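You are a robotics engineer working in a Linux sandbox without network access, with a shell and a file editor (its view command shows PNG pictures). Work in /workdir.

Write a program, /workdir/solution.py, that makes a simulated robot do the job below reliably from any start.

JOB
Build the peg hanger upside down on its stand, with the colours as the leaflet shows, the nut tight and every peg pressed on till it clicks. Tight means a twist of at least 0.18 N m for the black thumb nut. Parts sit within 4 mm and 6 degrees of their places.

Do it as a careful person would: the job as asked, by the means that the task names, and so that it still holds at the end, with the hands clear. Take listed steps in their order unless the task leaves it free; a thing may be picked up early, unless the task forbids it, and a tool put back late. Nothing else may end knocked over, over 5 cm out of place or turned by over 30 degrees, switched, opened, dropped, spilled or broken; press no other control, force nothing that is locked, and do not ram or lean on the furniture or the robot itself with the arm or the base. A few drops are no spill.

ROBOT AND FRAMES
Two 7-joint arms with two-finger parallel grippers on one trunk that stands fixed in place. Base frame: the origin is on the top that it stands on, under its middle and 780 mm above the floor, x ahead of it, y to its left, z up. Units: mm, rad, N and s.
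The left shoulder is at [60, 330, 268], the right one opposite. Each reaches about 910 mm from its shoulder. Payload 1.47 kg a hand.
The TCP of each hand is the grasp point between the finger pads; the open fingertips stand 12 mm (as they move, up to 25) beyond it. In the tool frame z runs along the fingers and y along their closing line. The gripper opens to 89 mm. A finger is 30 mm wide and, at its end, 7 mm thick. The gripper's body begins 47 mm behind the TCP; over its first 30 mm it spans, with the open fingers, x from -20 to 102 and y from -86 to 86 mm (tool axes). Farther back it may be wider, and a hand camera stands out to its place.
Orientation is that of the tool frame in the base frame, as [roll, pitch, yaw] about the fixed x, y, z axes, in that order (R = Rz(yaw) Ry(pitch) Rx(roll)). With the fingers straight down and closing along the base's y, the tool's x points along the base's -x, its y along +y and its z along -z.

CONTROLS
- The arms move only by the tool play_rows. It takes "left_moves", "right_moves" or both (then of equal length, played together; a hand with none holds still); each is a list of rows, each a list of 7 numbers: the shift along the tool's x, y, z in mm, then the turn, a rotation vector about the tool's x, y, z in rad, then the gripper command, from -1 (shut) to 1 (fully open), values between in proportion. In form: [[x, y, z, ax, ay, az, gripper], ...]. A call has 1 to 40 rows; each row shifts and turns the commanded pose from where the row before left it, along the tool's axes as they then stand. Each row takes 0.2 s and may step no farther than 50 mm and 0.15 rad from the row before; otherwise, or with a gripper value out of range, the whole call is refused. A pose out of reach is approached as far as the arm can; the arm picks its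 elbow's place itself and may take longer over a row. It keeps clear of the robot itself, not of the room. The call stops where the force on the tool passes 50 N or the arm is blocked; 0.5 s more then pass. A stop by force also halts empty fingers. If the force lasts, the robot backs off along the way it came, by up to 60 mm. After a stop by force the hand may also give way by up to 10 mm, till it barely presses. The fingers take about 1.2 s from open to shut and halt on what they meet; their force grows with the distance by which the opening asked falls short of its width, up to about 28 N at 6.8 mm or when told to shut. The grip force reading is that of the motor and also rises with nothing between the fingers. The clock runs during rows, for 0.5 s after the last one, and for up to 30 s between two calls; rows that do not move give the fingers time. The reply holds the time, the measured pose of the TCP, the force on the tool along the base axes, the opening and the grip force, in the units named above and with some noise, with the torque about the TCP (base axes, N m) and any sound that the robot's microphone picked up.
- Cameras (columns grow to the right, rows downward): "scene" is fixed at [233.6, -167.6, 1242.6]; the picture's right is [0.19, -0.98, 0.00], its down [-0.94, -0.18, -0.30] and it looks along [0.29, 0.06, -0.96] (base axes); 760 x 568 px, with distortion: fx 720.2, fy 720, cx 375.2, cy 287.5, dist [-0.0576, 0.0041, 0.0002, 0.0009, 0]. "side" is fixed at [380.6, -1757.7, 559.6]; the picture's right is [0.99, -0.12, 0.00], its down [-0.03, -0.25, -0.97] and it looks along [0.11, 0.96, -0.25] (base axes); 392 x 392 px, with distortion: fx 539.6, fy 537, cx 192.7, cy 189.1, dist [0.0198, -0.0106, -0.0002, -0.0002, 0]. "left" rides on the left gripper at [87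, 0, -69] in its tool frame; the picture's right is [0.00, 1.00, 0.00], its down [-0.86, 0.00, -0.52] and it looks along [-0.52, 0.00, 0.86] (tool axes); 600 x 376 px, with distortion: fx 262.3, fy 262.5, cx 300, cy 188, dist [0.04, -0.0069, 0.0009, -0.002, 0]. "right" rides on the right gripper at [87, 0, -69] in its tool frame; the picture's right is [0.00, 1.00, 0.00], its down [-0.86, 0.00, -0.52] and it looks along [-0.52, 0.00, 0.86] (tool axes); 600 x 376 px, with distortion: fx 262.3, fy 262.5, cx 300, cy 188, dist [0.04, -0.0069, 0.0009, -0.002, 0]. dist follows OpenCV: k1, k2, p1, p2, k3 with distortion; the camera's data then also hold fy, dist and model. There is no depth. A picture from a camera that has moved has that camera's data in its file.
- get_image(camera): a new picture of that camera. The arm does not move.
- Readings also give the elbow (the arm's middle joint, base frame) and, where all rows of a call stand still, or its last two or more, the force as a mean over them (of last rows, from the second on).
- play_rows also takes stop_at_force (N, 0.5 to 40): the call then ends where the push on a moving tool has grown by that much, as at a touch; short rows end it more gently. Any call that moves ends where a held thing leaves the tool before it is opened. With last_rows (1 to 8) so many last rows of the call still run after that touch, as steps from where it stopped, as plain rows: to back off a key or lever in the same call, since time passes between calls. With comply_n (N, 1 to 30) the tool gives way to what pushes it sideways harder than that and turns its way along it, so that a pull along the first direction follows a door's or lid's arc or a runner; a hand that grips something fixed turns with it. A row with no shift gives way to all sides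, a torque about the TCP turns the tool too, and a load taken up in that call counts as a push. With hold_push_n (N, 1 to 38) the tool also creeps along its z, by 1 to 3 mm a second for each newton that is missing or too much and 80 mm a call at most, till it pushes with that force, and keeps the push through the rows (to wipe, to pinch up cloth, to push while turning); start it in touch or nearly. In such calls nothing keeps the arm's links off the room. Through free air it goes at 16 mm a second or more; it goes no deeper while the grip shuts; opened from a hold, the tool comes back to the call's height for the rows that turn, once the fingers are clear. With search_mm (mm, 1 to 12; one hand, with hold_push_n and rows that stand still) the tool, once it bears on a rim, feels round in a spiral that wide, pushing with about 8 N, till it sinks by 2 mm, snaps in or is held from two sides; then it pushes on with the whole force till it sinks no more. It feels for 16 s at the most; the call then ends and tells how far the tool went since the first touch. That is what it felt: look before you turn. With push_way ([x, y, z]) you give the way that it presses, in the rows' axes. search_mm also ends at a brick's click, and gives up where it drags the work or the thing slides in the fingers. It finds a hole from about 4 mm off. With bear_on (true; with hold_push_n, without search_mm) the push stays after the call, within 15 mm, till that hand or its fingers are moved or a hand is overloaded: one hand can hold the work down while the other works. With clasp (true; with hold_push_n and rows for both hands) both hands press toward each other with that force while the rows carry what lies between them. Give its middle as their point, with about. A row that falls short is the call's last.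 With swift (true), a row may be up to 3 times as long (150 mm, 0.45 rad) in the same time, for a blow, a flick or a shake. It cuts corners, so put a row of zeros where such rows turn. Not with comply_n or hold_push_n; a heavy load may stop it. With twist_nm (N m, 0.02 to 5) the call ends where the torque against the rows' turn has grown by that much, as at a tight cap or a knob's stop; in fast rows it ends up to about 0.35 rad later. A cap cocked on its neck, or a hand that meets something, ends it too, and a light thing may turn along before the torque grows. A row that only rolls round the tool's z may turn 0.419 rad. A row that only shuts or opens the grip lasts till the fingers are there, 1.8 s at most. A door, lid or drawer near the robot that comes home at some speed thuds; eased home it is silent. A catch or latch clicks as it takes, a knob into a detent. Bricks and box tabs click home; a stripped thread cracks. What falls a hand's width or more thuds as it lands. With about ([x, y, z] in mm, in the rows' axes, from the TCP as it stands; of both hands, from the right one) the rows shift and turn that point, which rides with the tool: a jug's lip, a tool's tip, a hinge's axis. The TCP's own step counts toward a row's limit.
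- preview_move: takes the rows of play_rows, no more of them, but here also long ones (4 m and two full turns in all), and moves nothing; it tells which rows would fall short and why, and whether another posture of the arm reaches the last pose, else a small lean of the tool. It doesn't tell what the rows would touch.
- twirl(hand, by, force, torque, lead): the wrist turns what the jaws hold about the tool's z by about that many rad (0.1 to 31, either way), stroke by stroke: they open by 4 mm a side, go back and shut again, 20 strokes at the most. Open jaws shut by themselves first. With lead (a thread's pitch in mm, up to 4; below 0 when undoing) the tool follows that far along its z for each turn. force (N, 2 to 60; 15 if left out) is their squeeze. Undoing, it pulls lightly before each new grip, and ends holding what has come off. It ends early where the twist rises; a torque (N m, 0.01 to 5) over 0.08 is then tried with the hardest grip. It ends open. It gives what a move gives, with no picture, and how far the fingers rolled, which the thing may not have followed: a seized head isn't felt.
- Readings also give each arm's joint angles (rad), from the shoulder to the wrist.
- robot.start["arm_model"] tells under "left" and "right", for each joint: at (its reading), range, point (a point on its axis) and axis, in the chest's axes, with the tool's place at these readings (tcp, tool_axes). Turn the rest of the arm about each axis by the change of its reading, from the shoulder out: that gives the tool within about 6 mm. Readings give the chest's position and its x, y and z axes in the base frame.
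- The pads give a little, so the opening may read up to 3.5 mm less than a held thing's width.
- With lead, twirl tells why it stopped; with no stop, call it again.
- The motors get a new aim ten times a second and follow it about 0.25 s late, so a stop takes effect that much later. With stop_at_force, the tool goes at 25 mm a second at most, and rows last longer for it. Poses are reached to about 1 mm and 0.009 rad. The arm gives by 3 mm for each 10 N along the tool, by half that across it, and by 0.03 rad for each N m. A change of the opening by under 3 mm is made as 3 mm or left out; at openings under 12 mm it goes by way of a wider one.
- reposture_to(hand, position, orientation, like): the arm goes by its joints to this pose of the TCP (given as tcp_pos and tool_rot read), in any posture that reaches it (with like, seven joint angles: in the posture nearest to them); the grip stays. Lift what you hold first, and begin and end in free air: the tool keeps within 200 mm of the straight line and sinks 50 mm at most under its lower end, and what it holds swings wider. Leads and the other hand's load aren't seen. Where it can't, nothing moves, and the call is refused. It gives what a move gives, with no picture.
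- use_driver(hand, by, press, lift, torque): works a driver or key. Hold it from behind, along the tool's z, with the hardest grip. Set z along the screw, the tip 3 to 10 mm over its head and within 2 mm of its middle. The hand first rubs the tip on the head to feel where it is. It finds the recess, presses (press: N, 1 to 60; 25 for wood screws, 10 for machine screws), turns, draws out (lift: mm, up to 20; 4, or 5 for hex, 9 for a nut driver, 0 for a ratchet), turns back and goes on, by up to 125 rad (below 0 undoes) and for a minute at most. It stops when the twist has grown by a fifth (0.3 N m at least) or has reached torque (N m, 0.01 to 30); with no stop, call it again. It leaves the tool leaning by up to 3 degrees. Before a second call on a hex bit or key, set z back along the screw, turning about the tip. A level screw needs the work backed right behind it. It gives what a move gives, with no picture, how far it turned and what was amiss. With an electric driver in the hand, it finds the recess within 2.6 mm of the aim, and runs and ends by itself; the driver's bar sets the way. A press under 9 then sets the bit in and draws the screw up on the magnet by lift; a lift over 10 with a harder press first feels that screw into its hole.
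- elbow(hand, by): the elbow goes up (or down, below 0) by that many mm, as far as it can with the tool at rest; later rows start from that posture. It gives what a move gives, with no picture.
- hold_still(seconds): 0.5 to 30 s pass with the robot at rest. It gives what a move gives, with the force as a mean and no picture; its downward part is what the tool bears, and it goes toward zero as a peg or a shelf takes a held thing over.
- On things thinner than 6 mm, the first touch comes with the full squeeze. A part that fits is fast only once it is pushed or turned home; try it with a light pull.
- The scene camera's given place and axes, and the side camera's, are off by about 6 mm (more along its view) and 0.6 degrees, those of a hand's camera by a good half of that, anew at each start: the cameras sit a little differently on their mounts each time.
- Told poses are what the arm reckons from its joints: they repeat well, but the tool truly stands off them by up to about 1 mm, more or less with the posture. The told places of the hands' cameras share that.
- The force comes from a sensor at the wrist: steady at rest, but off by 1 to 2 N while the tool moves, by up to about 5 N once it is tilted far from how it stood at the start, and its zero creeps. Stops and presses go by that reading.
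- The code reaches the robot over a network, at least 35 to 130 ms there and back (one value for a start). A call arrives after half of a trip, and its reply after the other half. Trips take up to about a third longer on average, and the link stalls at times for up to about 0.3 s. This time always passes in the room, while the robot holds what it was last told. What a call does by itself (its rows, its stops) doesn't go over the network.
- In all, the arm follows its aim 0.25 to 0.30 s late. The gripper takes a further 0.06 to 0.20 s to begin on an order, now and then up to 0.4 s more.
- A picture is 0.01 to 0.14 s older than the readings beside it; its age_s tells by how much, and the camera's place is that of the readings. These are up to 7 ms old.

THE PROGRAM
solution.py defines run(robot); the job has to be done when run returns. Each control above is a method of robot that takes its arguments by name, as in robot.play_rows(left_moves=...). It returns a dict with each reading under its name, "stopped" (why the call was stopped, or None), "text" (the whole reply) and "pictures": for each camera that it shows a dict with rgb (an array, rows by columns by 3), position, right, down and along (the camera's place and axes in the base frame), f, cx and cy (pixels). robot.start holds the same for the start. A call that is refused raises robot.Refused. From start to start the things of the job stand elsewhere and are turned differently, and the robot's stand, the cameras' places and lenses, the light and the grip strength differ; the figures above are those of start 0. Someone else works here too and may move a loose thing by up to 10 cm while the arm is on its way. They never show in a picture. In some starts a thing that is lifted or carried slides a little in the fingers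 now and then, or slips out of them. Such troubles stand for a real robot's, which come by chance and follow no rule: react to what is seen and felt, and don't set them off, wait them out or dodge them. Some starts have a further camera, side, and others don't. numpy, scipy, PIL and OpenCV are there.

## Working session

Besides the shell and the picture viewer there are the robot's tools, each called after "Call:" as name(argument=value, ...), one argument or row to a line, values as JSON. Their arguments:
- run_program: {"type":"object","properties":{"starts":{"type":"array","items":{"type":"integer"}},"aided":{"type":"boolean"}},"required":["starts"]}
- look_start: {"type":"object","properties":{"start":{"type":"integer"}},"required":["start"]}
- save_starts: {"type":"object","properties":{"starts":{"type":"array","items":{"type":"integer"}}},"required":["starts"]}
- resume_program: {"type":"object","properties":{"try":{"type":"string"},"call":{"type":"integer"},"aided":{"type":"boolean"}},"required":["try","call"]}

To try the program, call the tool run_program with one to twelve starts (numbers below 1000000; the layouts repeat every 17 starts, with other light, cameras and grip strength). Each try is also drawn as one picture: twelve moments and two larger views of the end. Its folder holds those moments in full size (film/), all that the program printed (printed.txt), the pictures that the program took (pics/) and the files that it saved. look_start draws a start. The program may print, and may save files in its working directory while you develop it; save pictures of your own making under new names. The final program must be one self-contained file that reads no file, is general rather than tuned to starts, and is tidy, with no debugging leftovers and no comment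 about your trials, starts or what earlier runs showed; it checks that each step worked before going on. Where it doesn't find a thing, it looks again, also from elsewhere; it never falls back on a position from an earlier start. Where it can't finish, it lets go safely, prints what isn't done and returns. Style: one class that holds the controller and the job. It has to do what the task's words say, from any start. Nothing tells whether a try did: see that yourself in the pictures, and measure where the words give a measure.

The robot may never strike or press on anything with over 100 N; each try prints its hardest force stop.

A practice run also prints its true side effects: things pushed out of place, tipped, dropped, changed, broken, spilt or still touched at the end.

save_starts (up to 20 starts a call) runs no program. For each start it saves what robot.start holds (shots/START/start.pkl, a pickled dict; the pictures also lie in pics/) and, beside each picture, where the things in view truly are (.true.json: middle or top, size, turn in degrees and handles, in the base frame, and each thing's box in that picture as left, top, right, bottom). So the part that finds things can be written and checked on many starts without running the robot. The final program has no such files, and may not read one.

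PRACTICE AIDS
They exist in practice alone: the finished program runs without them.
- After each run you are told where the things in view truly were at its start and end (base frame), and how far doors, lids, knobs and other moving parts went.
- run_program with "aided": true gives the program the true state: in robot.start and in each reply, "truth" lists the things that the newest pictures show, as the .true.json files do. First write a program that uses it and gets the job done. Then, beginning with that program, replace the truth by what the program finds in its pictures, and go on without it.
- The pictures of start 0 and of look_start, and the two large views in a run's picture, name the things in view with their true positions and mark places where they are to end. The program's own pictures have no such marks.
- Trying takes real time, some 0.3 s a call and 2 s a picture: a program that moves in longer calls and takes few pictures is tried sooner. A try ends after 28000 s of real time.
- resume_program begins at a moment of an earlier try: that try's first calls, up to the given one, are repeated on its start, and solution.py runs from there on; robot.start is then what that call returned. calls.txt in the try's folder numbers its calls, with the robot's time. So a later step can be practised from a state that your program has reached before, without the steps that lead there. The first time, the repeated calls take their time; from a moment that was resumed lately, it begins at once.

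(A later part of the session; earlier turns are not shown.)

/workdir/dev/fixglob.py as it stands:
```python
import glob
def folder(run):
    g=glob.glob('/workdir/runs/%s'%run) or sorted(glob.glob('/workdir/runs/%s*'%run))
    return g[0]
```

```bash
cd /workdir/dev; cat d_job.py
```

```text
    # Handling parts

    def hunt(self, name, near):
        """Look for parts of that name from one spot after another, beginning near the given pose."""
        first = np.clip(carry(inverse(self.board), near[:3, 3]), min(SEARCH_SPOTS), max(SEARCH_SPOTS))
        spots, views = [self.board @ frame(spot) for spot in (first, *SEARCH_SPOTS)], []
        for hand in self.hands_for(near):
            self.use(hand)
            for spot in sorted(spots, key=lambda spot: apart(spot, near)):
                view = self.view_down_on(spot)
                if view:
                    spots, views = without(spots, spot), views[-3:] + [view]
                    self.find(name, views)
                if self.missing(name) <= 0:
                    return
        views = self.views_over(self.facing(self.stand), HANGER_VIEWS)
        for rise in (STAND_HEIGHT + 4, STAND_HEIGHT + DISC_HEIGHT, STAND_HEIGHT + NUT_HEIGHT):
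            self.find(name, views, self.stand, rise)

    def pegs_on(self, part):
        return [peg for peg in self.built if peg.seat.on is part]

    def built_parts(self, name):
        return [part for part in self.built if part.name == name]

    def unbuilt(self, name):
        return self.needed[name] - len(self.built_parts(name))

    def missing(self, name):
        return self.unbuilt(name) - sum(part.name == name for part in self.loose)

    def close_on(self, part, grasp):
        """Come down and shut the fingers on a part; where that fails, rise again."""
        tool = part.pose @ inverse(grasp.grip)
        if self.creep(backed(tool, HOVER - 10)) and self.creep(backed(tool, 18)) and self.creep(tool, 3):
            self.set_opening(0)
            if abs(self.width - grasp.width) < 4:
                error = inverse(self.tool) @ tool
                part.grip, part.width = frame(error[:3, 3] * (1, 0, 1), turn_of(error) * Y) @ grasp.grip, self.width
                self.held = part
                return True
            self.set_opening(grasp.opening)
        self.failed_grasps.append(tool)
        self.play([backed(tool, HOVER)], 15)
        return False

    def hover(self, part, grasp):
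        tool, self.opening = part.pose @ inverse(grasp.grip), grasp.opening
        if self.travel(backed(tool, HOVER)):
            return True
        self.failed_grasps.append(tool)
        return False

    def pick(self, part, seats=()):
        """Look at the part from close by, grip it and lift it; False if it has moved or the grip failed."""
        for hand in self.hands_for(part.pose):
            self.use(hand)
            grasp = self.plan(part, seats) or (seats and self.plan(part))
            if grasp:
                break
        else:
            self.slide_out(part)
            return False
        if not self.hover(part, grasp):
            return False
        view, obstacles = self.take_view(), self.obstacles(but=part)
        seen = self.examine(part.name, part.pose, [view], obstacles)
        if seen is None:
            self.loose = without(self.loose, part)
            self.find(part.name, [view], part.pose)
            return False
        if min(abs(pose[2, :3]).max() for pose in (part.pose, seen.pose)) < np.cos(5 * DEGREE):
            seen = self.examine(part.name, part.pose, [view, *part.views[:3]], obstacles) or seen
        moved, part.pose, part.views = self.misfit(part.name, part.pose, seen.pose), seen.pose, seen.views
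        if moved > 6 or self.grasp_strain(part, grasp, obstacles) == np.inf:
            return False
        if self.close_on(part, grasp):
            self.loose = without(self.loose, part)
            part.seen_grip = self.fit_in_hand(self.take_view(), part.grip, 2, (8, 5, 3, 2)).pose
            return self.lift()
        view = self.take_view()
        for name in self.needed:
            self.find(name, [view], part.pose)
        return False

    def lift(self):
        """Raise the gripped part, then draw back along the fingers or, where that is tighter, straight up."""
        if self.play([backed(self.aim, 0, 12)], 4):
            obstacles = self.obstacles()
            ways = [[backed(self.aim, share * back, share * rise) for share in (0.3, 0.6, 1)]
                    for back, rise in ((HOVER - 12, 0), (0, HOVER - 12))]
            self.play(max(ways, key=lambda way: min(6, *(self.room_at(pose, obstacles) for pose in way)))[-1:], 15)
        if self.still_holding() and (self.flipped or norm(self.wrist_of(self.aim)[:2]) < 180):
            self.ease_arm()
        return self.still_holding()

    def slide_out(self, part):
        """Set shut fingertips on a part that open fingers cannot get at, and draw it to where there is room."""
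        self.loose = without(self.loose, part)
        for hand in self.hands_for(part.pose):
            self.use(hand)
            slide = self.plan_slide(part)
            if slide:
                self.opening = 0
                if self.travel(backed(slide.tool, HOVER, 10)) and self.creep(backed(slide.tool, 0, 10)):
                    self.creep(backed(slide.tool, 0, -4), 2, 3)
                    self.creep(shifted(self.tool, slide.shift - Z), 5, 15)
                self.play([backed(self.tool, 0, 10), backed(self.tool, HOVER, 10)], 15)
                return

    def fetch(self, name, seats=()):
        """Get a part of that name into the hand, first of all one that lies astray on the hanger."""
        for _ in range(8):
            if self.missing(name) > 0:
                self.hunt(name, self.tool)
            parts = [part for part in self.loose if part.name == name]
            if not parts:
                raise RuntimeError(f'no {name} part is to be seen')
            astray = [part for part in parts if part.pose[2, 3] > self.stand[2, 3] - 20]
            if self.pick(min(astray or parts, key=self.grasp_cost), seats):
                return
        raise RuntimeError(f'the {name} part could not be picked up')

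    def lower(self, place, entry):
        """Bring the held part down on a place; how high over it the part comes to bear.

        Each of the short legs before the entry makes up for the error that the last one left.
        """
        goal = place @ inverse(self.held.grip)
        if all(self.creep(backed(goal, 0, entry + rise), step, force)
               for rise, step, force in ((14, 5, 5), (8, 3, 4), (4.5, 2, 4), (1.5, 1.5, 4))):
            self.creep(backed(goal, 0, -6), 1.0, 3)
        return self.tool[2, 3] - goal[2, 3]

    def feel_in(self):
        """Bear on the rim that the held part has met and feel round for the way in; how far it sank."""
        start = self.aim = self.tool
        self.call('play_rows', **self.moves(rows_through([start] * 4, self.opening)), hold_push_n=8, search_mm=4,
                  push_way=(-start[2, :3]).tolist())
        self.aim = self.tool
        return start[2, 3] - self.tool[2, 3]

    def release(self):
        """Let the held part go and draw back to where the camera sees it."""
        part, self.held = self.held, None
        part.pose = self.tool @ part.grip
        self.set_opening(part.width + 12)
        self.aim = self.tool
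        self.play([backed(self.aim, 0, 20)], 5)
        self.play([backed(self.aim, HOVER - 10)], 20)
        return part

    def put_aside(self):
        """Set the held part down where there is room to grip it anew."""
        part = self.held

        def regrip_cost(seat):
            laid = SimpleNamespace(name=part.name, pose=self.place_of(seat))
            return np.inf if lies(laid.pose) and self.grasp_cost(laid) > 110 else 0

        seat, _ = self.best_seat(part, self.spare_seats(part), self.obstacles(), regrip_cost, self.seat_reach_cost)
        if seat is None:
            raise RuntimeError(f'there is no room to set the {part.name} part down')
        if self.travel(backed(self.place_of(seat) @ inverse(part.grip), 0, HOVER)):
            self.measure_grip(self.take_view())
            self.lower(self.place_of(seat), 0)
        if self.still_holding() and part.name == 'arm' and lies(part.pose):
            self.let_fall_flat()
        elif self.held:
            self.loose.append(self.release())

    def let_fall_flat(self):
        """Draw the fingers out from under an arm that stands heeled on its edge."""
        self.held, self.aim = None, self.tool
        self.set_opening(self.width + 6)
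        self.play([backed(self.aim, 20, 2)], 3)
        self.play([backed(self.aim, 20, 40)], 15)

    def insert(self, seats):
        """Bring the held part onto the seat that suits its grip best; that seat, or None."""
        part, entry = self.held, PARTS[self.held.name].entry
        for nudge in NUDGES:
            seat, _ = self.best_seat(part, seats, self.obstacles(), self.seat_reach_cost)
            if seat is None:
                break
            lookout = backed(self.place_of(seat) @ inverse(part.grip), LOOKOUT, entry + 10)
            near = any(nudge) and apart(self.aim, lookout) < 110
            if not (self.play([lookout], 20) if near else self.travel(lookout)):
                seats = without(seats, seat)
            elif self.still_holding():
                view = self.take_view()
                self.measure_grip(view)
                self.measure_seat(seat, view)
                self.heard = ''
                height = self.lower(self.place_of(seat) @ frame((*nudge, 0)), entry)
                for _ in range(2):
                    if self.still_holding() and SEATED < height < entry + 2 and not self.clicked:
                        height -= self.feel_in()
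                if self.still_holding() and (-5 < height < SEATED or self.clicked):
                    return seat
                self.play([backed(self.aim, 0, max(entry + 10 - height, 5))], 4)
            if not self.still_holding():
                break
        return None

    def press(self):
        """Push down harder and harder till the peg clicks, giving way to the sideways load."""
        start, unloaded, pushed = self.tool, self.force, np.zeros(3)
        load = np.zeros(3)
        while not self.clicked and load[2] < PRESS_LIMIT and start[2, 3] - self.tool[2, 3] < 6:
            shift = np.append(load[:2] / 2, -3.5)
            self.push(shift)
            pushed += shift
            load = self.force - unloaded
        self.push(-pushed)
        self.aim = self.tool
        return self.clicked

    def push(self, shift):
        rows = rows_through([self.aim] + [shifted(self.aim, shift)] * 3, self.opening, 6)
        self.call('play_rows', **self.moves(rows))

    def press_from_above(self, peg):
        """Press on the top of a peg with shut fingers, where the grip on its sides has not made it click."""
        top = carry(peg.pose, (PARTS[peg.name].height + fingertip(0)) * Z)
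        tool, self.opening = shifted(pointing_down(self.bearing(peg.pose)), top), 0
        if self.travel(backed(tool, 25)):
            self.creep(backed(tool, -6), 2, 3)
            self.press()
            self.play([backed(self.aim, 25)], 10)
        return self.clicked

    def skew(self, pose):
        """How far an arm points off its aim. Tightening turns the hub to the end of its play, but not the arms."""
        off_diagonal = wrap(heading(pose[:, 0]) - heading(self.stand[:, 0]) - QUARTER / 2, QUARTER)
        return off_diagonal if self.tight else off_diagonal + HUB_PLAY

    def hub_shift(self):
        """How far the hanger lies off the stand's middle, once it is one body."""
        return (self.hub - self.stand)[:3, 3] * (1, 1, 0) * self.tight

    def stray(self, arm):
        """How far the outer stud of an arm lies off its aim."""
        radius = PIN_RADIUS - ARM_HOLE + ARM_STUDS[1]
        return norm(self.hub_shift() + radius * self.skew(arm.pose) * arm.pose[:3, 1])

    def swing(self, pivot, angle):
        """Turn what the hand holds about an upright axis."""
        self.creep(frame(pivot) @ spin(angle) @ frame(-pivot) @ self.tool, 1, 10)

    def aim_arm(self):
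        """Swing the loose arm in the hand about its pin."""
        pose = self.tool @ self.held.grip
        self.swing(carry(pose, ARM_HOLE * X), -self.skew(pose))

    def inspect(self):
        """Look at the hanger from two sides, in doubt from four, measure it anew and note what sits on its seat."""
        views = []
        for places in (HANGER_VIEWS[:2], HANGER_VIEWS[2:]):
            views += self.views_over(self.facing(self.stand), places)
            if self.tight:
                self.measure_hanger(views)
            else:
                self.measure_hub(views)
            for part in self.built:
                part.seated = self.sits(part, views)
            if all(part.seated for part in self.built):
                return
        if self.built_parts('disc') and not any(arm.seated for arm in self.built_parts('arm')):
            raise RuntimeError('the hanger has left its place on the stand')

    def mount(self, name):
        """Fetch a part, put it on a free seat and see that it sits there."""
        for _ in range(8):
            seats = self.free_seats(name)
            self.fetch(name, seats)
            seat = self.insert(seats)
            if seat is None:
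                if self.held:
                    self.put_aside()
                continue
            if name == 'arm':
                self.aim_arm()
            clicked = name in PEG_COLOURS and self.press()
            part = self.release()
            part.seat, part.seated, part.fast = seat, False, clicked or name not in PEG_COLOURS
            self.built.append(part)
            self.inspect()
            strays = [other for other in (self.built if name == 'arm' else [part]) if not (other.seated or clicked)]
            if not strays:
                part.fast = part.fast or self.press_from_above(part)
                return
            for other in strays:
                self.built = without(self.built, other)
                self.loose.append(other)
        raise RuntimeError(f'the {name} part does not go onto its seat')

    # The job

    def survey(self):
        """Find the stand and the parts, and read the pegs' colours off the leaflet."""
        self.use(self.right)
        for overhead in (True, False, True):
            for guess in self.guess_stands([self.take_view(overhead)])[:2]:
                self.stand = self.hub = guess
                self.wood, self.hand.mount_error = {}, np.eye(4)
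                views = self.views_over(self.board, BOARD_VIEWS) + self.views_over(self.facing(guess), STAND_VIEWS)
                colours = self.calibrate(views) and self.find_leaflet(views) and self.read_leaflet(views)
                if colours:
                    self.needed.update(zip(colours, (1, 4, 4)))
                    for name in self.needed:
                        self.find(name, views)
                    self.pins = [carry(part.pose, PEG_PIN) for part in self.loose if part.name in PEG_COLOURS]
                    return
        raise RuntimeError('the stand and the leaflet are not to be seen')

    def match_hands(self):
        """Calibrate the left hand's camera too, and make that hand find the stand where the right one does."""
        self.use(self.left)
        stand, hub = self.stand, self.hub
        for _ in range(2):
            confirmed = self.calibrate(self.views_over(self.facing(stand), STAND_VIEWS))
            seen, self.stand, self.hub = self.stand, stand, hub
            if confirmed:
                self.hand.offset = stand @ inverse(seen)
                self.aim = self.hand.offset @ self.aim
                self.use(self.right)
                return
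        raise RuntimeError('the left hand does not see the stand')

    def clear_round_stand(self):
        """Move the parts aside that the hand could not reach well once the arms are on."""
        arms = self.blocks_of(SimpleNamespace(name='arm', pose=self.hub @ offset) for offset in ARM_SEATS)

        def hemmed_in(part):
            return part.name not in PEG_COLOURS and self.grasp_cost(part, arms) > max(45, self.grasp_cost(part) + 10)

        for _ in range(12):
            for name in self.needed:
                if self.missing(name) > 0:
                    self.hunt(name, self.board @ frame(BOARD_X[0] * X))
            part = min(filter(hemmed_in, self.loose), key=self.grasp_cost, default=None)
            if part is None:
                break
            if self.pick(part):
                self.put_aside()

    def bears_twist(self):
        """Grip the nut and turn it on slowly; True if it stands the proof torque."""
        self.set_opening(0)
        self.call('play_rows', **self.moves([[0, 0, 0, 0, 0, 0.004, -1]] * 40), twist_nm=PROOF_TORQUE)
        self.aim = self.tool
        return 'torque grew' in (self.reading['stopped'] or '')

    def tighten(self):
        """Run the nut down the thread, gripping it anew about its measured axis each time."""
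        nut, = self.built_parts('nut')
        for _ in range(9):
            tool = shifted(pointing_down(self.bearing(nut.pose)), nut.pose[:3, 3] + (fingertip(28) + 4) * Z)
            self.opening = 42
            if not (self.travel(backed(tool, HOVER)) and
                    self.measure_built(nut, [self.take_view()], (1.5, 1.5, 1, 0, 0, 0))):
                continue
            tool[:3, 3] = nut.pose[:3, 3] + (fingertip(28) + 4) * Z
            if self.creep(backed(tool, 25)) and self.creep(backed(tool, 10), 3) and self.creep(tool, 2):
                self.call('twirl', hand=self.hand.name, by=13, lead=THREAD_PITCH, torque=NUT_TORQUE)
                self.aim, self.opening = self.tool, self.width
                travel = nut.pose[2, 3] - self.hub[2, 3] - NUT_HEIGHT
                sunk = min(self.reading['fingers rolled'] * THREAD_PITCH / (2 * np.pi), travel)
                nut.pose = shifted(nut.pose, -sunk * Z)
                self.tight = 'torque asked for' in self.reading['text'] and travel - sunk < 2.5 and self.bears_twist()
                self.set_opening(42)
            self.play([backed(self.aim, HOVER)], 15)
            if self.tight:
                nut.seat.offset = frame(NUT_HEIGHT * Z, -QUARTER / 2 * Z)
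                nut.pose = self.place_of(nut.seat)
                self.inspect()
                return
        raise RuntimeError('the nut does not come tight')

    def straighten(self, limit):
        """Swing the arms, the worst first, till all their outer studs are within the limit; False if that fails.

        A clamped arm takes the hanger along. It is led by its outer peg to the end of the hub's play,
        where it lines up with the hub, and from there back to the middle. The middle peg centres the hanger.
        """
        for _ in range(10):
            arm = max(self.built_parts('arm'), key=self.stray)
            if self.stray(arm) < limit:
                return True
            skew, shift = self.skew(arm.pose), self.hub_shift()
            bearer = self.built_parts('nut')[0] if norm(shift) > SHIFT_LIMIT else arm
            handle = [bearer, *self.pegs_on(bearer)][-1]
            grasp = self.plan(handle)
            if grasp and self.hover(handle, grasp) and self.close_on(handle, grasp):
                if bearer is not arm:
                    self.creep(shifted(self.tool, -shift), 1, 10)
                elif self.tight:
                    for angle in (-skew - np.sign(skew) * HUB_PLAY, np.sign(skew) * HUB_PLAY):
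                        self.swing(self.hub[:3, 3], angle)
                else:
                    self.aim_arm()
                self.release()
            self.inspect()
        return False

    def free_seats(self, name):
        """The seats for the next part of that name; a peg is best turned as the leaflet draws it."""
        def seats(on, offset, turns, cost=0):
            return [SimpleNamespace(on=on, offset=offset @ spin(turn * DEGREE), cost=cost) for turn in turns]

        if name == 'arm':
            free = [offset for offset in ARM_SEATS if all(apart(offset, arm.seat.offset) > 1 for arm in self.built)]
            return seats(None, free[0], (0,))
        if name not in PEG_COLOURS:
            return seats(None, frame({'disc': DISC_HEIGHT, 'nut': THREAD_START}[name] * Z), range(0, 360, 15))
        ring = [colour for colour in self.needed if colour in PEG_COLOURS].index(name)
        stud = frame((ARM_STUDS[ring - 1], 0, PARTS['arm'].height) if ring else (STEM_HEIGHT - NUT_HEIGHT) * Z)
        return [seat for on in self.built_parts('arm' if ring else 'nut')
                if all(peg.name != name for peg in self.pegs_on(on))
                for seat in seats(on, stud, (0, 180)) + seats(on, stud, (45, 90, 135, 225, 270, 315), 50)]

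    def build(self):
        """The leaflet's steps: the arms, the disc, the nut, then the pegs from the middle outward."""
        if self.leaflet is None:
            self.survey()
            self.match_hands()
        for name in self.needed:
            while self.unbuilt(name):
                if name == 'arm':
                    self.clear_round_stand()
                self.mount(name)
            if name == 'nut' and not self.tight:
                self.straighten(LOOSE_LIMIT)
                self.tighten()
        self.straight = self.straighten(FINAL_LIMIT)

    def withdraw(self):
        """Set down what the hand still holds and take the hand well clear."""
        if self.still_holding():
            try:
                self.put_aside()
            except RuntimeError:
                self.lower(self.rested(self.held.name, self.tool @ self.held.grip, self.tool[:3, 3]), 0)
                self.release()
        self.park()

    def not_done(self):
        items = [f'{self.unbuilt(name)} x {name} not mounted' for name in self.needed if self.unbuilt(name)]
        items += [f'{part.name} part not seen on its seat' for part in self.built if not part.seated]
        items += [f'{part.name} peg not clicked on' for part in self.built if not part.fast]
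        return items + ['nut not tight'] * (not self.tight) + ['arms not lined up'] * (not self.straight)

    def run(self):
        for step in (self.build, self.withdraw):
            try:
                step()
            except Exception as trouble:
                print(f'Stopped: {trouble}.')
        print(f'Not done: {", ".join(self.not_done())}.' if self.not_done() else 'The peg hanger is built.')


def run(robot):
    PegHangerBuilder(robot).run()
```

```bash
cd /workdir/dev; sed -n 305,371p a_head.py; sed -n 1,60p c_move.py
```

```text
        height=13, entry=STEM_HEIGHT + STUD_HEIGHT - THREAD_START, colour='black', turning=(0.2, 0.2, 0),
        looks=[((8,), (14, 14, 14), UPRIGHT), ((14,), (12, 12, 12), tipped(40, 6) + tipped(90, 6))],
        handles=[(6.5 * Z, line, 28, 14, 0) for line in DIAMETERS], blocks=drum_blocks(14, (0, 13)),
        rough=[(drum(14, (0, 13)), 'black')], fine=[(drum(14, (0, 13)), 'black'), (drum(4.2, (13,)), 'dark')]),
    **{colour: SimpleNamespace(
        height=60, entry=STUD_HEIGHT, colour=colour, turning=(0.2, 0.2, 0.3),
        looks=[((12, 30, 48), (7, 7, 7), UPRIGHT), ((8,), (30, 7, 4), tipped(90, 1))],
        handles=[(46 * Z, Y, 12, 46, 0), (42 * Z, X, 14, 42, 60), (30 * Z, Z, 60, 9, 90)],
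        blocks=[block((-7.5, 7.5), (-6.5, 6.5), (0, 60))],
        rough=[(PEG_SHAPE, colour)], fine=[(PEG_SHAPE, colour)]) for colour in PEG_COLOURS},
}
ARM_ON_ITS_SIDE = SimpleNamespace(**{
    **vars(PARTS['arm']), 'handles': [((x, 0, 6), Z, 12, -2.5, abs(x) / 2) for x in (-52, -38, -26, 17, 24, 31)],
    'fine': [(ARM_BODY, 'grey')] + [(drum(2.2, (13, 19.5), x), 'grey') for x in ARM_STUDS]})


def model_of(name, pose):
    return ARM_ON_ITS_SIDE if name == 'arm' and lies(pose) else PARTS[name]


class PegHangerBuilder:
    def __init__(self, robot):
        self.robot, self.reading = robot, robot.start
        self.left, self.right = self.new_hand('left', 1), self.new_hand('right', -1)
        self.hand = self.left
        self.aim, self.opening = self.tool, self.width
        self.wood = {}
        self.stand = self.hub = self.leaflet = self.held = None
        self.loose, self.built, self.pins, self.failed_grasps = [], [], [], []
        self.needed = {'arm': len(ARM_SEATS), 'disc': 1, 'nut': 1}
        self.tight, self.straight, self.heard = False, False, ''

    def new_hand(self, name, side):
        """What is known of a hand. Its offset makes the poses that it tells agree with the other hand's."""
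        start = self.robot.start
        hand = SimpleNamespace(name=name, side=side, offset=np.eye(4), mount_error=np.eye(4),
                               shoulder=np.add(start['arm_model'][name]['point'][0], start['chest position']))
        hand.camera = inverse(self.pose_of(hand)) @ self.told_pose(start['pictures'][name])
        return hand

    def pose_of(self, hand):
        turn = Rotation.from_euler('xyz', self.reading[f'{hand.name}_tool_rot']).as_rotvec()
        return hand.offset @ frame(self.reading[f'{hand.name}_tcp_pos'], turn)

    def read(self, name):
        return self.reading[f'{self.hand.name}_{name}']

    @property
    def tool(self):
        return self.pose_of(self.hand)

    @property
    def width(self):
        return self.read('grip_width')

    @property
    def force(self):
        return np.array(self.read('ft_force'), float)

    @property
    def clicked(self):
        return 'snap' in self.heard

    @property
    def board(self):
        return self.stand @ frame(-STAND_HEIGHT * Z)


    # Moving

    def call(self, control, **arguments):
        self.reading = getattr(self.robot, control)(**arguments)
        self.heard += ''.join(line for line in self.reading['text'].splitlines() if line.startswith('heard'))

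    def moves(self, rows):
        return {f'{self.hand.name}_moves': rows}

    def play(self, poses, step=45.0, **options):
        """Move through the poses; False if the hand was stopped or fell short, or the arm touched something."""
        rows = rows_through([self.aim, *poses, poses[-1]], self.opening, step)
        for first in range(0, len(rows), 40):
            self.call('play_rows', **self.moves(rows[first:first + 40]), **options)
            hindered = self.reading['stopped'] or 'leant on' in self.reading['text']
            if hindered or 'out of reach' in self.reading['text']:
                break
        miss = apart(self.tool, poses[-1]) + 100 * norm(turn_of(inverse(self.tool) @ poses[-1]))
        arrived = miss < 6 and not hindered
        self.aim = poses[-1] if arrived else self.tool
        return arrived

    def creep(self, goal, step=5.0, force=6.0):
        """Go slowly from where the hand truly is to the goal; False if it touches something on the way."""
        self.aim = self.tool
        return self.play([goal], step, stop_at_force=force)

    def set_opening(self, opening):
        self.opening = min(opening, FULL_OPENING)
        self.call('play_rows', **self.moves(rows_through([self.aim, self.aim], self.opening)))

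    def wrist_of(self, tool):
        """The wrist's place, counted from the shoulder."""
        along = tool[:3, 2]
        behind = tool[:3, 3] - WRIST_BEHIND * along - self.hand.shoulder
        return behind - WRIST_ASIDE * unit(behind - (behind @ along) * along)

    def forearm_at(self, tool):
        """The forearm's frame with the elbow up: it lies in the wrist, with its z along the housing."""
        wrist = self.wrist_of(tool)
        span = norm(wrist)
        corner = np.arccos(np.clip((span ** 2 + LOWER_ARM ** 2 - UPPER_ARM ** 2) / (2 * span * LOWER_ARM), -1, 1))
        slope = corner + FOREARM_KINK - np.arcsin(wrist[2] / span)
        return frame(self.hand.shoulder + wrist, heading(wrist) * Z) @ frame(turn=(slope - QUARTER) * Y)

    def limbs_at(self, tool, fingers):
        return np.concatenate([carry(tool, HAND + fingers), carry(self.forearm_at(tool), FOREARM)])

    def bearing(self, tool):
        return heading(tool[:3, 3] - self.hand.shoulder)

    def wrist_turn(self, tool):
        """Roughly the angle of the last joint, counted as on the right arm."""
        return wrap(self.bearing(tool) - yaw_and_lean(tool)[0])

    def raised(self, tool, height):
        """The tool at that height, or as near to it as the arm reaches."""
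        wrist = self.wrist_of(tool)
        headroom = np.sqrt(max((ARM_SPAN - 12) ** 2 - wrist[:2] @ wrist[:2], 0)) - wrist[2]
```

```bash
cd /workdir/dev; for s in 9 12; do python sm.py 026_start$s | cut -c1-3500; done; cat det.py; cat z_debug.py
```

```text
== 026_start9 The yellow part slipped out of the fingers. / The blue part slipped out of the fingers. / The blue part slipped out of the fingers. / Not done: arms not lined up. / calls 747 pics 140 time 1655.3 cpu 66
~ ~ ~ at stand [ 1.95 -0.48  1.45] | arm@52: L-1 | arm@78: L5 f5 | arm@104: L4 f5 | arm@130: EASE L-1 | disc@156: L21 f22 | nut@181: EASE L-1 | straight@210: [1.9 1.2 0.1 2.5] 5.7[-0.9 0.5] [1.9 1.2 0.2 0.2] 4.5[-0.3 0.5] [-0.3 1.1 0. 0. ] 2.6[-1. 0.4] [ 0.1 -0.5 0.1 0.1] 1.2[-0.1 0.4] T true-2 -3 -2 -2 h[-1.0] | tighten@250: twistTrue | red@283: ~ off(0.76/0.83 d[2.6, -0.1, 0.1]) L1 snap17 | yellow@313: L1 snap14 | yellow@341: DROP:lift PICKFAIL HUNT@354 L1 snap26 | yellow@388: L1 snap28 | yellow@420: L1 snap16 | blue@449: DROP:lift PICKFAIL HUNT@462 L1 snap24 | blue@494: thud-0 DROP:cross TRAVELFAIL HUNT@508 L1 snap25 | blue@553: L1 snap15 | blue@583: g(c27,p40) PICKFAIL g(c46,p-20) L1 snap14 | straight@615: [-2.8 -2.2 -0.7 -1.8] 6.5[-0.8 -0.6] [ 0.2 -0.6 0.8 -0.3] 3.1[-0.9 -1.7] [ 0.8 -0.2 1.2 0.2] 4.1[ 0.6 -1.4] [ 0.8 -0.2 1.1 0.2] 3.8[ 0.2 -1.3] [ 0.8 -0.2 1.2 0.2] 3.9[ 0.4 -1.3] [1.7 0.8 2.1 1.1] 6.3[ 0.2 -1.8] [1.6 0.6 2. 1. ] 5.7[-0.6 -1.9] [1.5 0.6 1.8 0.9] 5.6[-0.3 -1.9] [1.3 0.5 1.8 0.9] 5.4[-0.5 -1.8] [1.8 0.9 2.2 1.2] 6.7[ 0. -2.] [1.5 0.7 2. 1. ] 6.0[-0.3 -2.1] F true1 0 2 1 h[1.0] ~
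== 026_start12 The blue part slipped out of the fingers. / The blue part slipped out of the fingers. / Not done: arms not lined up. / calls 771 pics 155 time 1735.0 cpu 78
~ ~ ~ at stand [-0.34  1.25  1.18] g(c33,p0) PUT_ASIDE@64 L-0 | arm@75: L-0 | arm@101: L-0 | arm@126: g(c34,p-10) L-0 | arm@151: g(c34,p-10) L-1 | disc@176: L-1 | nut@200: L-1 | straight@224: [ 0.1 0.2 -0.2 -0.1] 0.5[0.3 0.2] T true-2 -2 -2 -2 h[-1.0] | tighten@224: twistTrue | red@254: ~ L1 snap31 | yellow@287: L1 snap19 | yellow@316: L1 snap27 | yellow@348: L6 f5 snap27 | yellow@379: L1 snap16 | blue@408: thud0 DROP:cross TRAVELFAIL HUNT@422 thud0 DROP:cross TRAVELFAIL HUNT@439 L1 snap25 | blue@472: L1 snap28 | blue@504: g(c38,p-44) L0 snap23 BAD[#532 (row 12: the arm is stretched; short by 7.0 mm and 0.14 rad)] EASE | blue@538: NG g(c223,pt90) PICKFAIL NG g(c223,pt90) PUT_ASIDE@551 L0 ~ g(c79,p-50) L-0 snap28 NOTSIT:arm NOTSIT:yellow | straight@600: [-0.7 -0.1 -0.9 -1.6] 6.6[-1. -2.9] NOTSIT:arm NOTSIT:yellow [-1.5 -0.8 -1.7 -2.4] 8.0[-0.6 -2.7] NOTSIT:arm NOTSIT:yellow [-1.4 -0.6 -1.7 -2.3] 7.8[-0.5 -2.8] NOTSIT:arm NOTSIT:yellow [-1.4 -0.8 -1.6 -2.3] 7.6[-0.2 -2.9] NOTSIT:arm NOTSIT:yellow [-1.5 -0.8 -1.6 -2.2] 7.1[ 0.1 -2.6] NOTSIT:arm NOTSIT:yellow [-1.4 -0.6 -1.6 -2.2] 7.0[ 0. -2.6] NOTSIT:arm NOTSIT:yellow [-1.4 -0.8 -1.7 -2.3] 7.0[ 0.4 -2.4] NOTSIT:arm NOTSIT:yellow [-1.4 -0.7 -1.5 -2.2] 6.6[ 0.4 -2.3] NOTSIT:arm NOTSIT:yellow NOTSIT:blue [-1.3 -0.6 -1.5 -2.2] 6.6[ 0.8 -2.5] NOTSIT:arm NOTSIT:yellow [-1.4 -0.5 -1.5 -2.2] 6.6[ 0.7 -2.5] NOTSIT:arm NOTSIT:yellow [-1.3 -0.6 -1.5 -2.2] 6.5[ 0.7 -2.3] F true-2 -1 -2 -2 h[-2.0] ~
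import sys,glob,re
from fixglob import folder;d=folder(sys.argv[1]);a,b=int(sys.argv[2]),int(sys.argv[3]);c=0;last=''
for l in open(d+'/trace.txt'):
    l=l.strip();m=re.match(r'#(\d+)',l)
    if m: c=int(m[1]);prev=last;last=l
    if a<=c<=b and re.match(sys.argv[4] if len(sys.argv)>4 else r'= (measure_|lower|examine|plan|sits)',l):
        l=re.sub(r' pic \d+ \S+s$','',l).replace('measure_','').replace(' t0.0','')
        if l.startswith('= lower'): l+=' '+re.search(r'\[.*\] F \[.*?\]',last)[0]+' F0'+re.search(r'F (\[.*?\])',prev)[1]
        l=re.sub(r'^= (built|examine) \S+( \S+ \S+ y\S+\S*)? ',r'= \1 ',l)
        print(c,l[2:210])


# ---- development only ----
import sys, pickle, time, traceback, os
np.set_printoptions(precision=2, suppress=True, linewidth=200)
class _Robot:
    def __init__(s, robot):
        s.r=robot; s.start=robot.start; s.Refused=robot.Refused; s.n=0; s.pics=0; s.log=[]; s.truth=robot.start.get('truth',[])
    def __getattr__(s, name):
        def f(**k):
            r=getattr(s.r,name)(**k); s.n+=name!='preview_move'; s.pics+=name=='get_image'
            if r.get('truth'): s.truth=r['truth']
            d={a:b for a,b in r.items() if a!='pictures'}
            if name=='get_image': d['pictures']={c:{**p,'rgb':cv2.imencode('.png',np.asarray(p['rgb'],np.uint8))[1]} for c,p in r['pictures'].items()}
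            s.log.append((name,k,d))
            if name=='preview_move':
                if 'short' in r['text']: _out('  preview:',r['text'][28:150])
            elif name!='get_image':
                h=_state['b'].hand.name
                ex=' | '.join(l for l in r['text'].split('\n') if not l.startswith(('time','left_','right_','chest','right joints','left joints')))
                ex=ex.replace("the force on the tool changed by as much as was asked; the commanded pose now lies on the row's line, as far along as the tool got",'touch')
                _out('  #%d %s t%.0f'%(s.n,name[:5],r['time']),h[0],r[h+'_tcp_pos'],'F',r[h+'_ft_force'],'w',r[h+'_grip_width'],'j',' '.join('%.1f'%x for x in r[h+'_joint angles']),ex)
            return r
        return f
_depth=[0]; _file=open('trace.txt','w'); _state={}
def _out(*a): print(' '*_depth[0]+' '.join(str(x) for x in a),file=_file,flush=True)
def _f(x):
    if isinstance(x,np.ndarray) and x.shape==(4,4):
        if x[2,2]<-0.3:
            y,l=yaw_and_lean(x); return 'T(%.1f %.1f %.1f y%.1f p%.0f r%.0f)'%(*x[:3,3],y/DEGREE,l[1]/DEGREE,l[0]/DEGREE)
        return 'P(%.1f %.1f %.1f y%.1f t%.1f)'%(*x[:3,3],heading(x[:,0])/DEGREE,np.arccos(min(x[2,2],1))/DEGREE)
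    if isinstance(x,SimpleNamespace):
        if hasattr(x,'name'): return x.name+_f(x.pose)+('s%.2f'%x.score if hasattr(x,'score') else '')
        if hasattr(x,'shift'): return 'slide(c%.0f %s %s)'%(x.cost,_f(x.tool),x.shift)
        if hasattr(x,'opening'): return 'grasp(c%.0f o%.0f %s)'%(x.cost,x.opening,_f(inverse(x.grip)))
        if hasattr(x,'offset'): return 'seat'+_f(_state['b'].place_of(x))
        if hasattr(x,'support'): return 'fit(%s %.2f n%d)'%(_f(x.pose),x.support,x.count)
        return '.'
    if isinstance(x,(list,tuple)): return '[%d]'%len(x) if len(x)>3 else '['+' '.join(_f(y) for y in x)+']'
    if isinstance(x,float): return '%.2f'%x
    return str(x) if not isinstance(x,np.ndarray) else '~'
def _true(name,pose):
    c=carry(pose,[0,0,10 if name=='arm' else PARTS[name].height/2]); tt=[t for t in _state['b'].robot.truth if name+' ' in t['name']+' ']
    if not tt: return ''
    t=min(tt,key=lambda t:norm(t['centre']-c)); return 'TRUE %s y%s t%s d%s'%(t['centre'],t['yaw'],t['tilt'],(t['centre']-c).round(1))
def _wrap(name,extra=None,enter=False):
    g=getattr(PegHangerBuilder,name,None)
    if g is None: return
    def f(s,*a,**k):
        t0=time.process_time()
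        if enter: _out('>',name,*[_f(x) for x in a],'call',s.robot.n); _depth[0]+=1
        if name in('mount','tighten','straighten'): _snap(s)
        if name!='measure_built' or sys._getframe(1).f_code.co_name!='sits': _state['last']=_state['fits']=[]
        try: r=g(s,*a,**k)
        finally: _depth[0]-=enter
        if name=='measure_built' and sys._getframe(1).f_code.co_name=='sits': return r
        if name=='match_hands': _out('  offset',s.left.offset[:3,3],turn_of(s.left.offset)/DEGREE,'at stand',(inverse(s.left.offset)@s.stand-s.stand)[:3,3],'mount',s.left.mount_error[:3,3],turn_of(s.left.mount_error)/DEGREE)
        if name=='inspect': _out('  skews',np.round([s.skew(a.pose)/DEGREE for a in s.built_parts('arm')],1),'stray %.1f'%max(map(s.stray,s.built_parts('arm'))),'hub',np.round((inverse(s.stand)@s.hub)[:2,3],1),'TRUE',sorted((round(t['yaw']/90+3)%4,int(wrap(t['yaw'],90))) for t in s.robot.truth if 'hanger arm' in t['name'] and 95<t['centre'][2]<101),[t['yaw']-45 for t in s.robot.truth if 'hub' in t['name']])
        if name=='examine' and sys._getframe(1).f_code.co_name!='pick': return r
        _out('<' if enter else '=',name,*([] if enter else [_f(x) for x in a[:1]]),'->',_f(r),extra(s,a,r) if extra else '','pic',s.robot.pics,'%.1fs'%(time.process_time()-t0))
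        return r
    setattr(PegHangerBuilder,name,f)
_snaps={}
def _snap(s):
    ps=s.loose+s.built; vs=[p.views for p in ps]
    for p in ps: p.views=[]
    _snaps[s.robot.n]=pickle.dumps({k:v for k,v in s.__dict__.items() if k!='robot'})
    for p,v in zip(ps,vs): p.views=v
_align=PegHangerBuilder.align
def _al(s,*a,**k):
    r=_align(s,*a,**k); _state.setdefault('fits',[]).append(r); return r
PegHangerBuilder.align=_al
_fits=lambda s,a,r:' '.join(_f(x) for x in _state['fits'][-3:])
for _n in ('mount','fetch','pick','insert','put_aside','hunt','tighten','survey','clear_round_stand','press','straighten','inspect','press_from_above','match_hands','park','ease_arm','slide_out'): _wrap(_n,enter=True)
for _n in ('plan','plan_slide','lower','feel_in','travel','calibrate','find_leaflet','read_leaflet','release'): _wrap(_n)
_wrap('find',lambda s,a,r:' '.join(_f(p)+' '+_true(p.name,p.pose) for p in s.loose if p.name==a[0]))
_wrap('measure_grip',lambda s,a,r:' '.join('%.2f n%d'%(f.support,f.count) for f in _state['fits'])+' slid '+str((_state['fits'][-1].pose-_state['fits'][0].pose)[:3,3].round(1))+' now '+_f(s.tool@s.held.grip)+_true(s.held.name,s.tool@s.held.grip) if s.held else '')
_wrap('measure_hanger',_fits);_wrap('examine',lambda s,a,r:_true(r.name,r.pose) if r else '');_wrap('bears_twist',lambda s,a,r:s.read('wrist_torque'));_wrap('measure_hub',_fits);_wrap('measure_built',lambda s,a,r:_fits(s,a,r)+_true(a[0].name,a[0].pose));_wrap('sits',lambda s,a,r:_f(_state['last'][0])+_true(a[0].name,a[0].pose));_wrap('swing',lambda s,a,r:'%.2f'%(a[1]/DEGREE))
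def _loud(name):
    g=getattr(PegHangerBuilder,name)
    def f(s):
        try: return g(s)
        except RuntimeError: raise
        except Exception: print(traceback.format_exc()[-700:]); raise
    setattr(PegHangerBuilder,name,f)
_loud('build');_loud('withdraw')
def run(robot):
    r=_Robot(robot); b=_state['b']=PegHangerBuilder(r)
    try: b.run()
    except Exception: print(traceback.format_exc()[-700:])
    finally:
        print('calls',r.n,'pics',r.pics,'time',b.reading['time'],'cpu %.0f'%time.process_time())
        pickle.dump((r.start,r.log,_snaps),open('log.pkl','wb'))
```

```bash
cd /workdir/dev; python det.py 026_start9 608 690 '(#|skews|= (swing|plan|measure_hanger|release)|> str)' | cut -c1-230 | grep -v 'F \[.*w 89' | head -90
```

```text
608 08 play_ t1338 l [622.9, -28.5, 160.3] F [1.4, -0.6, -0.3] w 13.6 j 0.7 0.6 -0.2 1.4 0.5 1.0 1.8
609 09 play_ t1339 l [622.7, -28.4, 160.5] F [0.5, -0.1, -0.2] w 25.6 j 0.7 0.6 -0.2 1.4 0.5 1.0 1.7
610 10 play_ t1341 l [623.0, -28.2, 181.6] F [0.8, 0.0, -0.1] w 25.6 j 0.7 0.6 -0.2 1.4 0.5 1.1 1.8
611 11 play_ t1342 l [623.3, -9.7, 233.0] F [0.7, 0.0, -0.2] w 25.6 j 0.6 0.6 -0.3 1.3 0.5 1.2 1.8
611 release -> blueP(620.9 -40.8 101.4 y88.8 t0.2)s0.81 
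612 12 play_ t1351 l [476.5, -55.6, 221.2] F [0.1, 0.3, -0.2] w 88.8 j 0.5 0.4 0.3 1.6 -0.1 1.2 -1.4
614 14 play_ t1357 l [507.5, -19.9, 221.0] F [0.6, 0.1, -0.1] w 88.8 j 0.8 0.3 -0.1 1.6 0.0 1.2 1.5
614 hanger [. .] -> None fit(P(489.2 -37.7 88.9 y88.9) 0.84 n378)
614 ews [-2.8 -2.2 -0.7 -1.8] stray 6.5 hub [-0.8 -0.6] TRUE [(0, -3), (1, -2), (2, -1), (3, -2)] [-2.0]
614 straighten 2.70 call 615
614 plan blueP(494.8 95.8 100.7 y87.2)s0.94 -> grasp(c0 o26 T(-0.0 -0.0 60.1 y-180.0 p-0 r-0)) 
616 16 play_ t1364 l [496.2, 95.1, 229.4] F [0.6, -0.1, -0.3] w 26.5 j 0.4 0.1 0.1 1.9 -0.0 1.1 -1.1
617 17 play_ t1365 l [496.1, 95.0, 216.7] F [0.6, -0.1, -0.3] w 26.5 j 0.4 0.1 0.1 2.0 -0.0 1.1 -1.1
618 18 play_ t1368 l [496.0, 95.1, 180.1] F [0.7, -0.2, -0.4] w 26.5 j 0.4 0.1 0.1 2.0 -0.0 1.0 -1.1
619 19 play_ t1370 l [496.2, 95.5, 161.9] F [0.6, -0.2, -0.1] w 26.5 j 0.4 0.2 0.1 2.1 -0.0 0.9 -1.1
620 20 play_ t1371 l [496.3, 95.5, 162.0] F [0.8, -0.2, 0.0] w 12.5 j 0.4 0.2 0.1 2.1 -0.0 0.9 -1.1
621 21 play_ t1374 l [485.5, 95.3, 161.8] F [2.0, -0.4, -0.4] w 12.5 j 0.4 0.1 0.1 2.1 -0.0 0.9 -1.0
621 swing ~ -> None 4.79
622 22 play_ t1376 l [489.8, 95.2, 161.9] F [1.1, -0.5, -0.2] w 12.0 j 0.4 0.1 0.1 2.1 -0.0 0.9 -1.1
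622 swing ~ -> None -2.00
623 23 play_ t1377 l [489.7, 95.2, 161.9] F [0.8, -0.4, -0.4] w 23.9 j 0.4 0.1 0.1 2.1 -0.0 0.9 -1.1
624 24 play_ t1379 l [490.0, 95.0, 181.9] F [0.8, -0.2, -0.1] w 23.9 j 0.4 0.1 0.1 2.0 -0.0 1.0 -1.1
625 25 play_ t1380 l [490.1, 95.9, 237.0] F [0.3, -0.3, -0.6] w 23.9 j 0.4 0.1 0.1 1.9 -0.0 1.1 -1.1
625 release -> blueP(488.7 95.5 100.6 y90.2 t0.3)s0.94 
626 26 play_ t1383 l [477.1, -54.7, 220.1] F [0.8, -0.3, 0.0] w 88.8 j 0.6 0.3 0.2 1.6 -0.1 1.2 -1.5
628 28 play_ t1389 l [507.7, -19.3, 219.8] F [0.2, 0.0, -0.2] w 88.8 j 0.9 0.3 -0.3 1.6 0.1 1.2 1.5
628 hanger [. .] -> None fit(P(489.9 -38.7 88.9 y90.5) 0.71 n340)
628 ews [ 0.2 -0.6  0.8 -0.3] stray 3.1 hub [-0.9 -1.7] TRUE [(0, 0), (1, -1), (2, 0), (3, 0)] [0.0]
628 plan redP(488.5 -37.7 123.8 y45.9)s0.95 -> grasp(c0 o26 T(-0.0 0.0 60.1 y180.0 p-0 r-0)) 
630 30 play_ t1397 l [491.3, -37.9, 249.7] F [0.6, 0.1, -0.3] w 25.6 j 0.5 0.3 0.2 1.6 -0.1 1.3 -1.6
631 31 play_ t1398 l [490.7, -37.7, 240.4] F [0.5, 0.0, -0.4] w 25.6 j 0.5 0.3 0.2 1.6 -0.1 1.2 -1.6
632 32 play_ t1401 l [490.4, -38.5, 204.1] F [0.8, -0.1, -0.2] w 25.6 j 0.6 0.3 0.1 1.7 -0.1 1.1 -1.6
633 33 play_ t1403 l [490.0, -39.3, 184.7] F [0.5, -0.5, -0.1] w 25.6 j 0.6 0.4 0.1 1.7 -0.1 1.1 -1.6
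634 34 play_ t1404 l [489.9, -39.3, 184.5] F [0.0, 0.6, 0.0] w 12.0 j 0.6 0.4 0.1 1.7 -0.1 1.1 -1.6
635 35 play_ t1406 l [489.7, -37.3, 184.6] F [0.8, -2.3, 0.0] w 12.0 j 0.6 0.4 0.1 1.7 -0.1 1.1 -1.6
636 36 play_ t1407 l [489.2, -36.6, 184.4] F [0.4, 0.0, -0.5] w 23.9 j 0.6 0.4 0.1 1.7 -0.1 1.1 -1.6
637 37 play_ t1408 l [489.7, -36.9, 204.6] F [0.6, -0.4, -0.2] w 23.9 j 0.6 0.3 0.1 1.7 -0.1 1.1 -1.6
638 38 play_ t1410 l [489.3, -36.8, 259.9] F [0.7, -0.3, -0.2] w 23.9 j 0.6 0.3 0.2 1.6 -0.1 1.3 -1.6
638 release -> redP(488.7 -36.3 123.9 y46.3 t0.4)s0.95 
639 39 play_ t1412 l [475.5, -55.0, 219.4] F [0.5, -0.1, 0.0] w 88.8 j 0.6 0.3 0.2 1.6 -0.1 1.2 -1.5
641 41 play_ t1418 l [507.1, -20.0, 219.8] F [0.5, 0.2, -0.4] w 88.8 j 0.9 0.3 -0.3 1.6 0.1 1.2 1.5
641 hanger [. .] -> None fit(P(490.8 -37.3 88.9 y90.9) 0.89 n404)
641 ews [ 0.8 -0.2  1.2  0.2] stray 4.1 hub [ 0.6 -1.4] TRUE [(0, 1), (1, 0), (2, 1), (3, 0)] [0.0]
641 plan redP(489.4 -36.5 123.8 y46.0)s0.95 -> grasp(c0 o26 T(-0.0 0.0 60.1 y-180.0 p-0 r-0)) 
643 43 play_ t1426 l [491.5, -36.9, 249.8] F [0.7, -0.3, -0.1] w 25.6 j 0.6 0.3 0.1 1.6 -0.0 1.3 -1.6
644 44 play_ t1428 l [491.4, -36.6, 240.1] F [0.4, -0.2, 0.0] w 25.6 j 0.6 0.3 0.1 1.6 -0.0 1.2 -1.6
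645 45 play_ t1430 l [491.7, -36.8, 203.8] F [0.3, -0.1, 0.0] w 25.6 j 0.6 0.3 0.1 1.7 -0.1 1.1 -1.6
646 46 play_ t1432 l [490.7, -37.0, 185.6] F [0.7, 0.0, -0.2] w 25.6 j 0.6 0.4 0.1 1.7 -0.1 1.1 -1.6
647 47 play_ t1434 l [490.8, -37.0, 185.6] F [0.8, -0.3, -0.2] w 12.0 j 0.6 0.4 0.1 1.7 -0.1 1.1 -1.6
648 48 play_ t1435 l [490.3, -37.0, 185.7] F [2.4, -0.5, -0.2] w 12.0 j 0.6 0.4 0.1 1.7 -0.1 1.1 -1.6
649 49 play_ t1436 l [489.6, -37.2, 185.2] F [0.8, -0.1, -0.1] w 23.9 j 0.6 0.4 0.1 1.7 -0.1 1.1 -1.6
650 50 play_ t1438 l [489.8, -36.8, 205.1] F [0.5, -0.3, -0.4] w 23.9 j 0.6 0.3 0.1 1.7 -0.1 1.1 -1.6
651 51 play_ t1439 l [489.9, -37.4, 260.5] F [0.6, -0.3, -0.2] w 23.9 j 0.6 0.3 0.2 1.6 -0.1 1.3 -1.6
651 release -> redP(488.7 -36.2 123.9 y46.2 t0.1)s0.95 
652 52 play_ t1441 l [476.0, -54.3, 219.6] F [0.6, -0.1, -0.3] w 88.3 j 0.6 0.3 0.2 1.6 -0.1 1.2 -1.5
654 54 play_ t1448 l [507.2, -19.3, 219.3] F [0.5, 0.0, 0.0] w 88.3 j 0.9 0.3 -0.3 1.6 0.1 1.2 1.5
654 hanger [. .] -> None fit(P(490.5 -37.6 88.9 y90.9) 0.91 n392)
654 ews [ 0.8 -0.2  1.1  0.2] stray 3.8 hub [ 0.2 -1.3] TRUE [(0, 1), (1, 0), (2, 1), (3, 0)] [0.0]
654 plan redP(489.0 -36.7 123.8 y45.9)s0.95 -> grasp(c0 o26 T(-0.0 0.0 60.1 y180.0 p-0 r-0)) 
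656 56 play_ t1456 l [492.1, -36.3, 249.3] F [0.6, 0.0, -0.1] w 25.6 j 0.6 0.3 0.1 1.6 -0.0 1.3 -1.6
657 57 play_ t1457 l [490.8, -37.3, 240.5] F [0.9, -0.3, 0.0] w 25.6 j 0.6 0.3 0.1 1.6 -0.0 1.2 -1.6
658 58 play_ t1459 l [490.2, -37.5, 204.0] F [0.7, -0.3, -0.1] w 25.6 j 0.6 0.3 0.1 1.7 -0.1 1.1 -1.6
659 59 play_ t1461 l [491.1, -37.0, 184.8] F [0.7, 0.1, 0.0] w 25.6 j 0.6 0.4 0.1 1.7 -0.1 1.1 -1.6
660 60 play_ t1462 l [491.1, -37.0, 184.9] F [0.7, 0.1, 0.0] w 12.0 j 0.6 0.4 0.1 1.7 -0.1 1.1 -1.6
661 61 play_ t1464 l [490.3, -36.5, 185.1] F [2.3, -1.6, -0.1] w 12.0 j 0.6 0.4 0.1 1.7 -0.1 1.1 -1.6
662 62 play_ t1465 l [490.2, -36.1, 185.0] F [0.3, -0.1, -0.1] w 23.9 j 0.6 0.4 0.1 1.7 -0.1 1.1 -1.6
663 63 play_ t1467 l [490.0, -36.1, 204.9] F [0.2, -0.1, -0.3] w 23.9 j 0.6 0.3 0.1 1.7 -0.1 1.1 -1.6
664 64 play_ t1468 l [489.4, -36.2, 260.0] F [0.6, -0.1, -0.4] w 23.9 j 0.6 0.3 0.2 1.6 -0.0 1.3 -1.6
664 release -> redP(488.3 -36.3 124.0 y45.7 t0.2)s0.95 
665 65 play_ t1471 l [476.1, -54.3, 219.2] F [0.5, -0.1, -0.3] w 88.8 j 0.6 0.3 0.2 1.6 -0.1 1.2 -1.5
667 67 play_ t1477 l [506.6, -19.9, 219.4] F [0.4, -0.3, -0.3] w 88.8 j 0.9 0.3 -0.3 1.6 0.1 1.2 1.5
667 hanger [. .] -> None fit(P(490.6 -37.5 88.9 y91.1) 0.91 n399)
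667 ews [ 0.8 -0.2  1.2  0.2] stray 3.9 hub [ 0.4 -1.3] TRUE [(0, 1), (1, 0), (2, 1), (3, 0)] [0.0]
667 plan redP(489.0 -36.6 123.8 y47.6)s0.95 -> grasp(c0 o26 T(-0.0 0.0 60.1 y-180.0 p-0 r-0)) 
669 69 play_ t1485 l [491.1, -36.7, 249.5] F [0.6, -0.3, -0.3] w 26.5 j 0.6 0.3 0.1 1.6 -0.0 1.3 -1.6
670 70 play_ t1486 l [490.8, -37.8, 240.0] F [0.7, -0.5, -0.1] w 26.5 j 0.6 0.3 0.1 1.6 -0.0 1.2 -1.6
671 71 play_ t1488 l [490.9, -36.3, 203.6] F [0.4, -0.1, 0.0] w 26.5 j 0.6 0.3 0.1 1.7 -0.0 1.1 -1.6
672 72 play_ t1490 l [490.9, -37.1, 185.4] F [0.6, 0.1, -0.1] w 26.5 j 0.6 0.4 0.1 1.7 -0.1 1.1 -1.6
673 73 play_ t1492 l [491.0, -37.2, 185.5] F [0.8, -0.3, -0.1] w 12.0 j 0.6 0.4 0.1 1.7 -0.1 1.1 -1.6
674 74 play_ t1493 l [490.5, -37.1, 185.5] F [2.8, -0.4, -0.1] w 12.0 j 0.6 0.4 0.1 1.7 -0.1 1.1 -1.6
675 75 play_ t1494 l [489.2, -36.8, 185.3] F [0.5, 0.0, -0.2] w 23.9 j 0.6 0.4 0.1 1.7 -0.1 1.1 -1.6
676 76 play_ t1496 l [489.5, -36.6, 205.5] F [0.6, -0.1, -0.2] w 23.9 j 0.6 0.3 0.1 1.7 -0.1 1.1 -1.6
677 77 play_ t1497 l [489.2, -36.5, 259.6] F [0.6, -0.4, -0.4] w 23.9 j 0.6 0.3 0.1 1.6 -0.0 1.3 -1.6
677 release -> redP(488.8 -36.6 123.8 y47.6 t0.2)s0.95 
678 78 play_ t1500 l [476.8, -54.6, 220.0] F [0.7, 0.1, -0.2] w 88.8 j 0.6 0.3 0.2 1.6 -0.1 1.2 -1.5
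680 80 play_ t1506 l [507.4, -19.6, 219.2] F [0.4, 0.0, -0.1] w 88.8 j 0.9 0.3 -0.3 1.6 0.1 1.2 1.5
680 hanger [. .] -> None fit(P(490.8 -37.9 88.9 y91.9) 0.89 n413)
680 ews [1.7 0.8 2.1 1.1] stray 6.3 hub [ 0.2 -1.8] TRUE [(0, 2), (1, 1), (2, 2), (3, 1)] [1.0]
680 plan redP(489.2 -36.8 123.8 y46.4)s0.95 -> grasp(c0 o26 T(-0.0 0.0 60.1 y180.0 p-0 r-0)) 
682 82 play_ t1514 l [492.1, -37.2, 249.2] F [0.5, 0.0, -0.3] w 25.6 j 0.6 0.3 0.1 1.6 -0.0 1.2 -1.6
```

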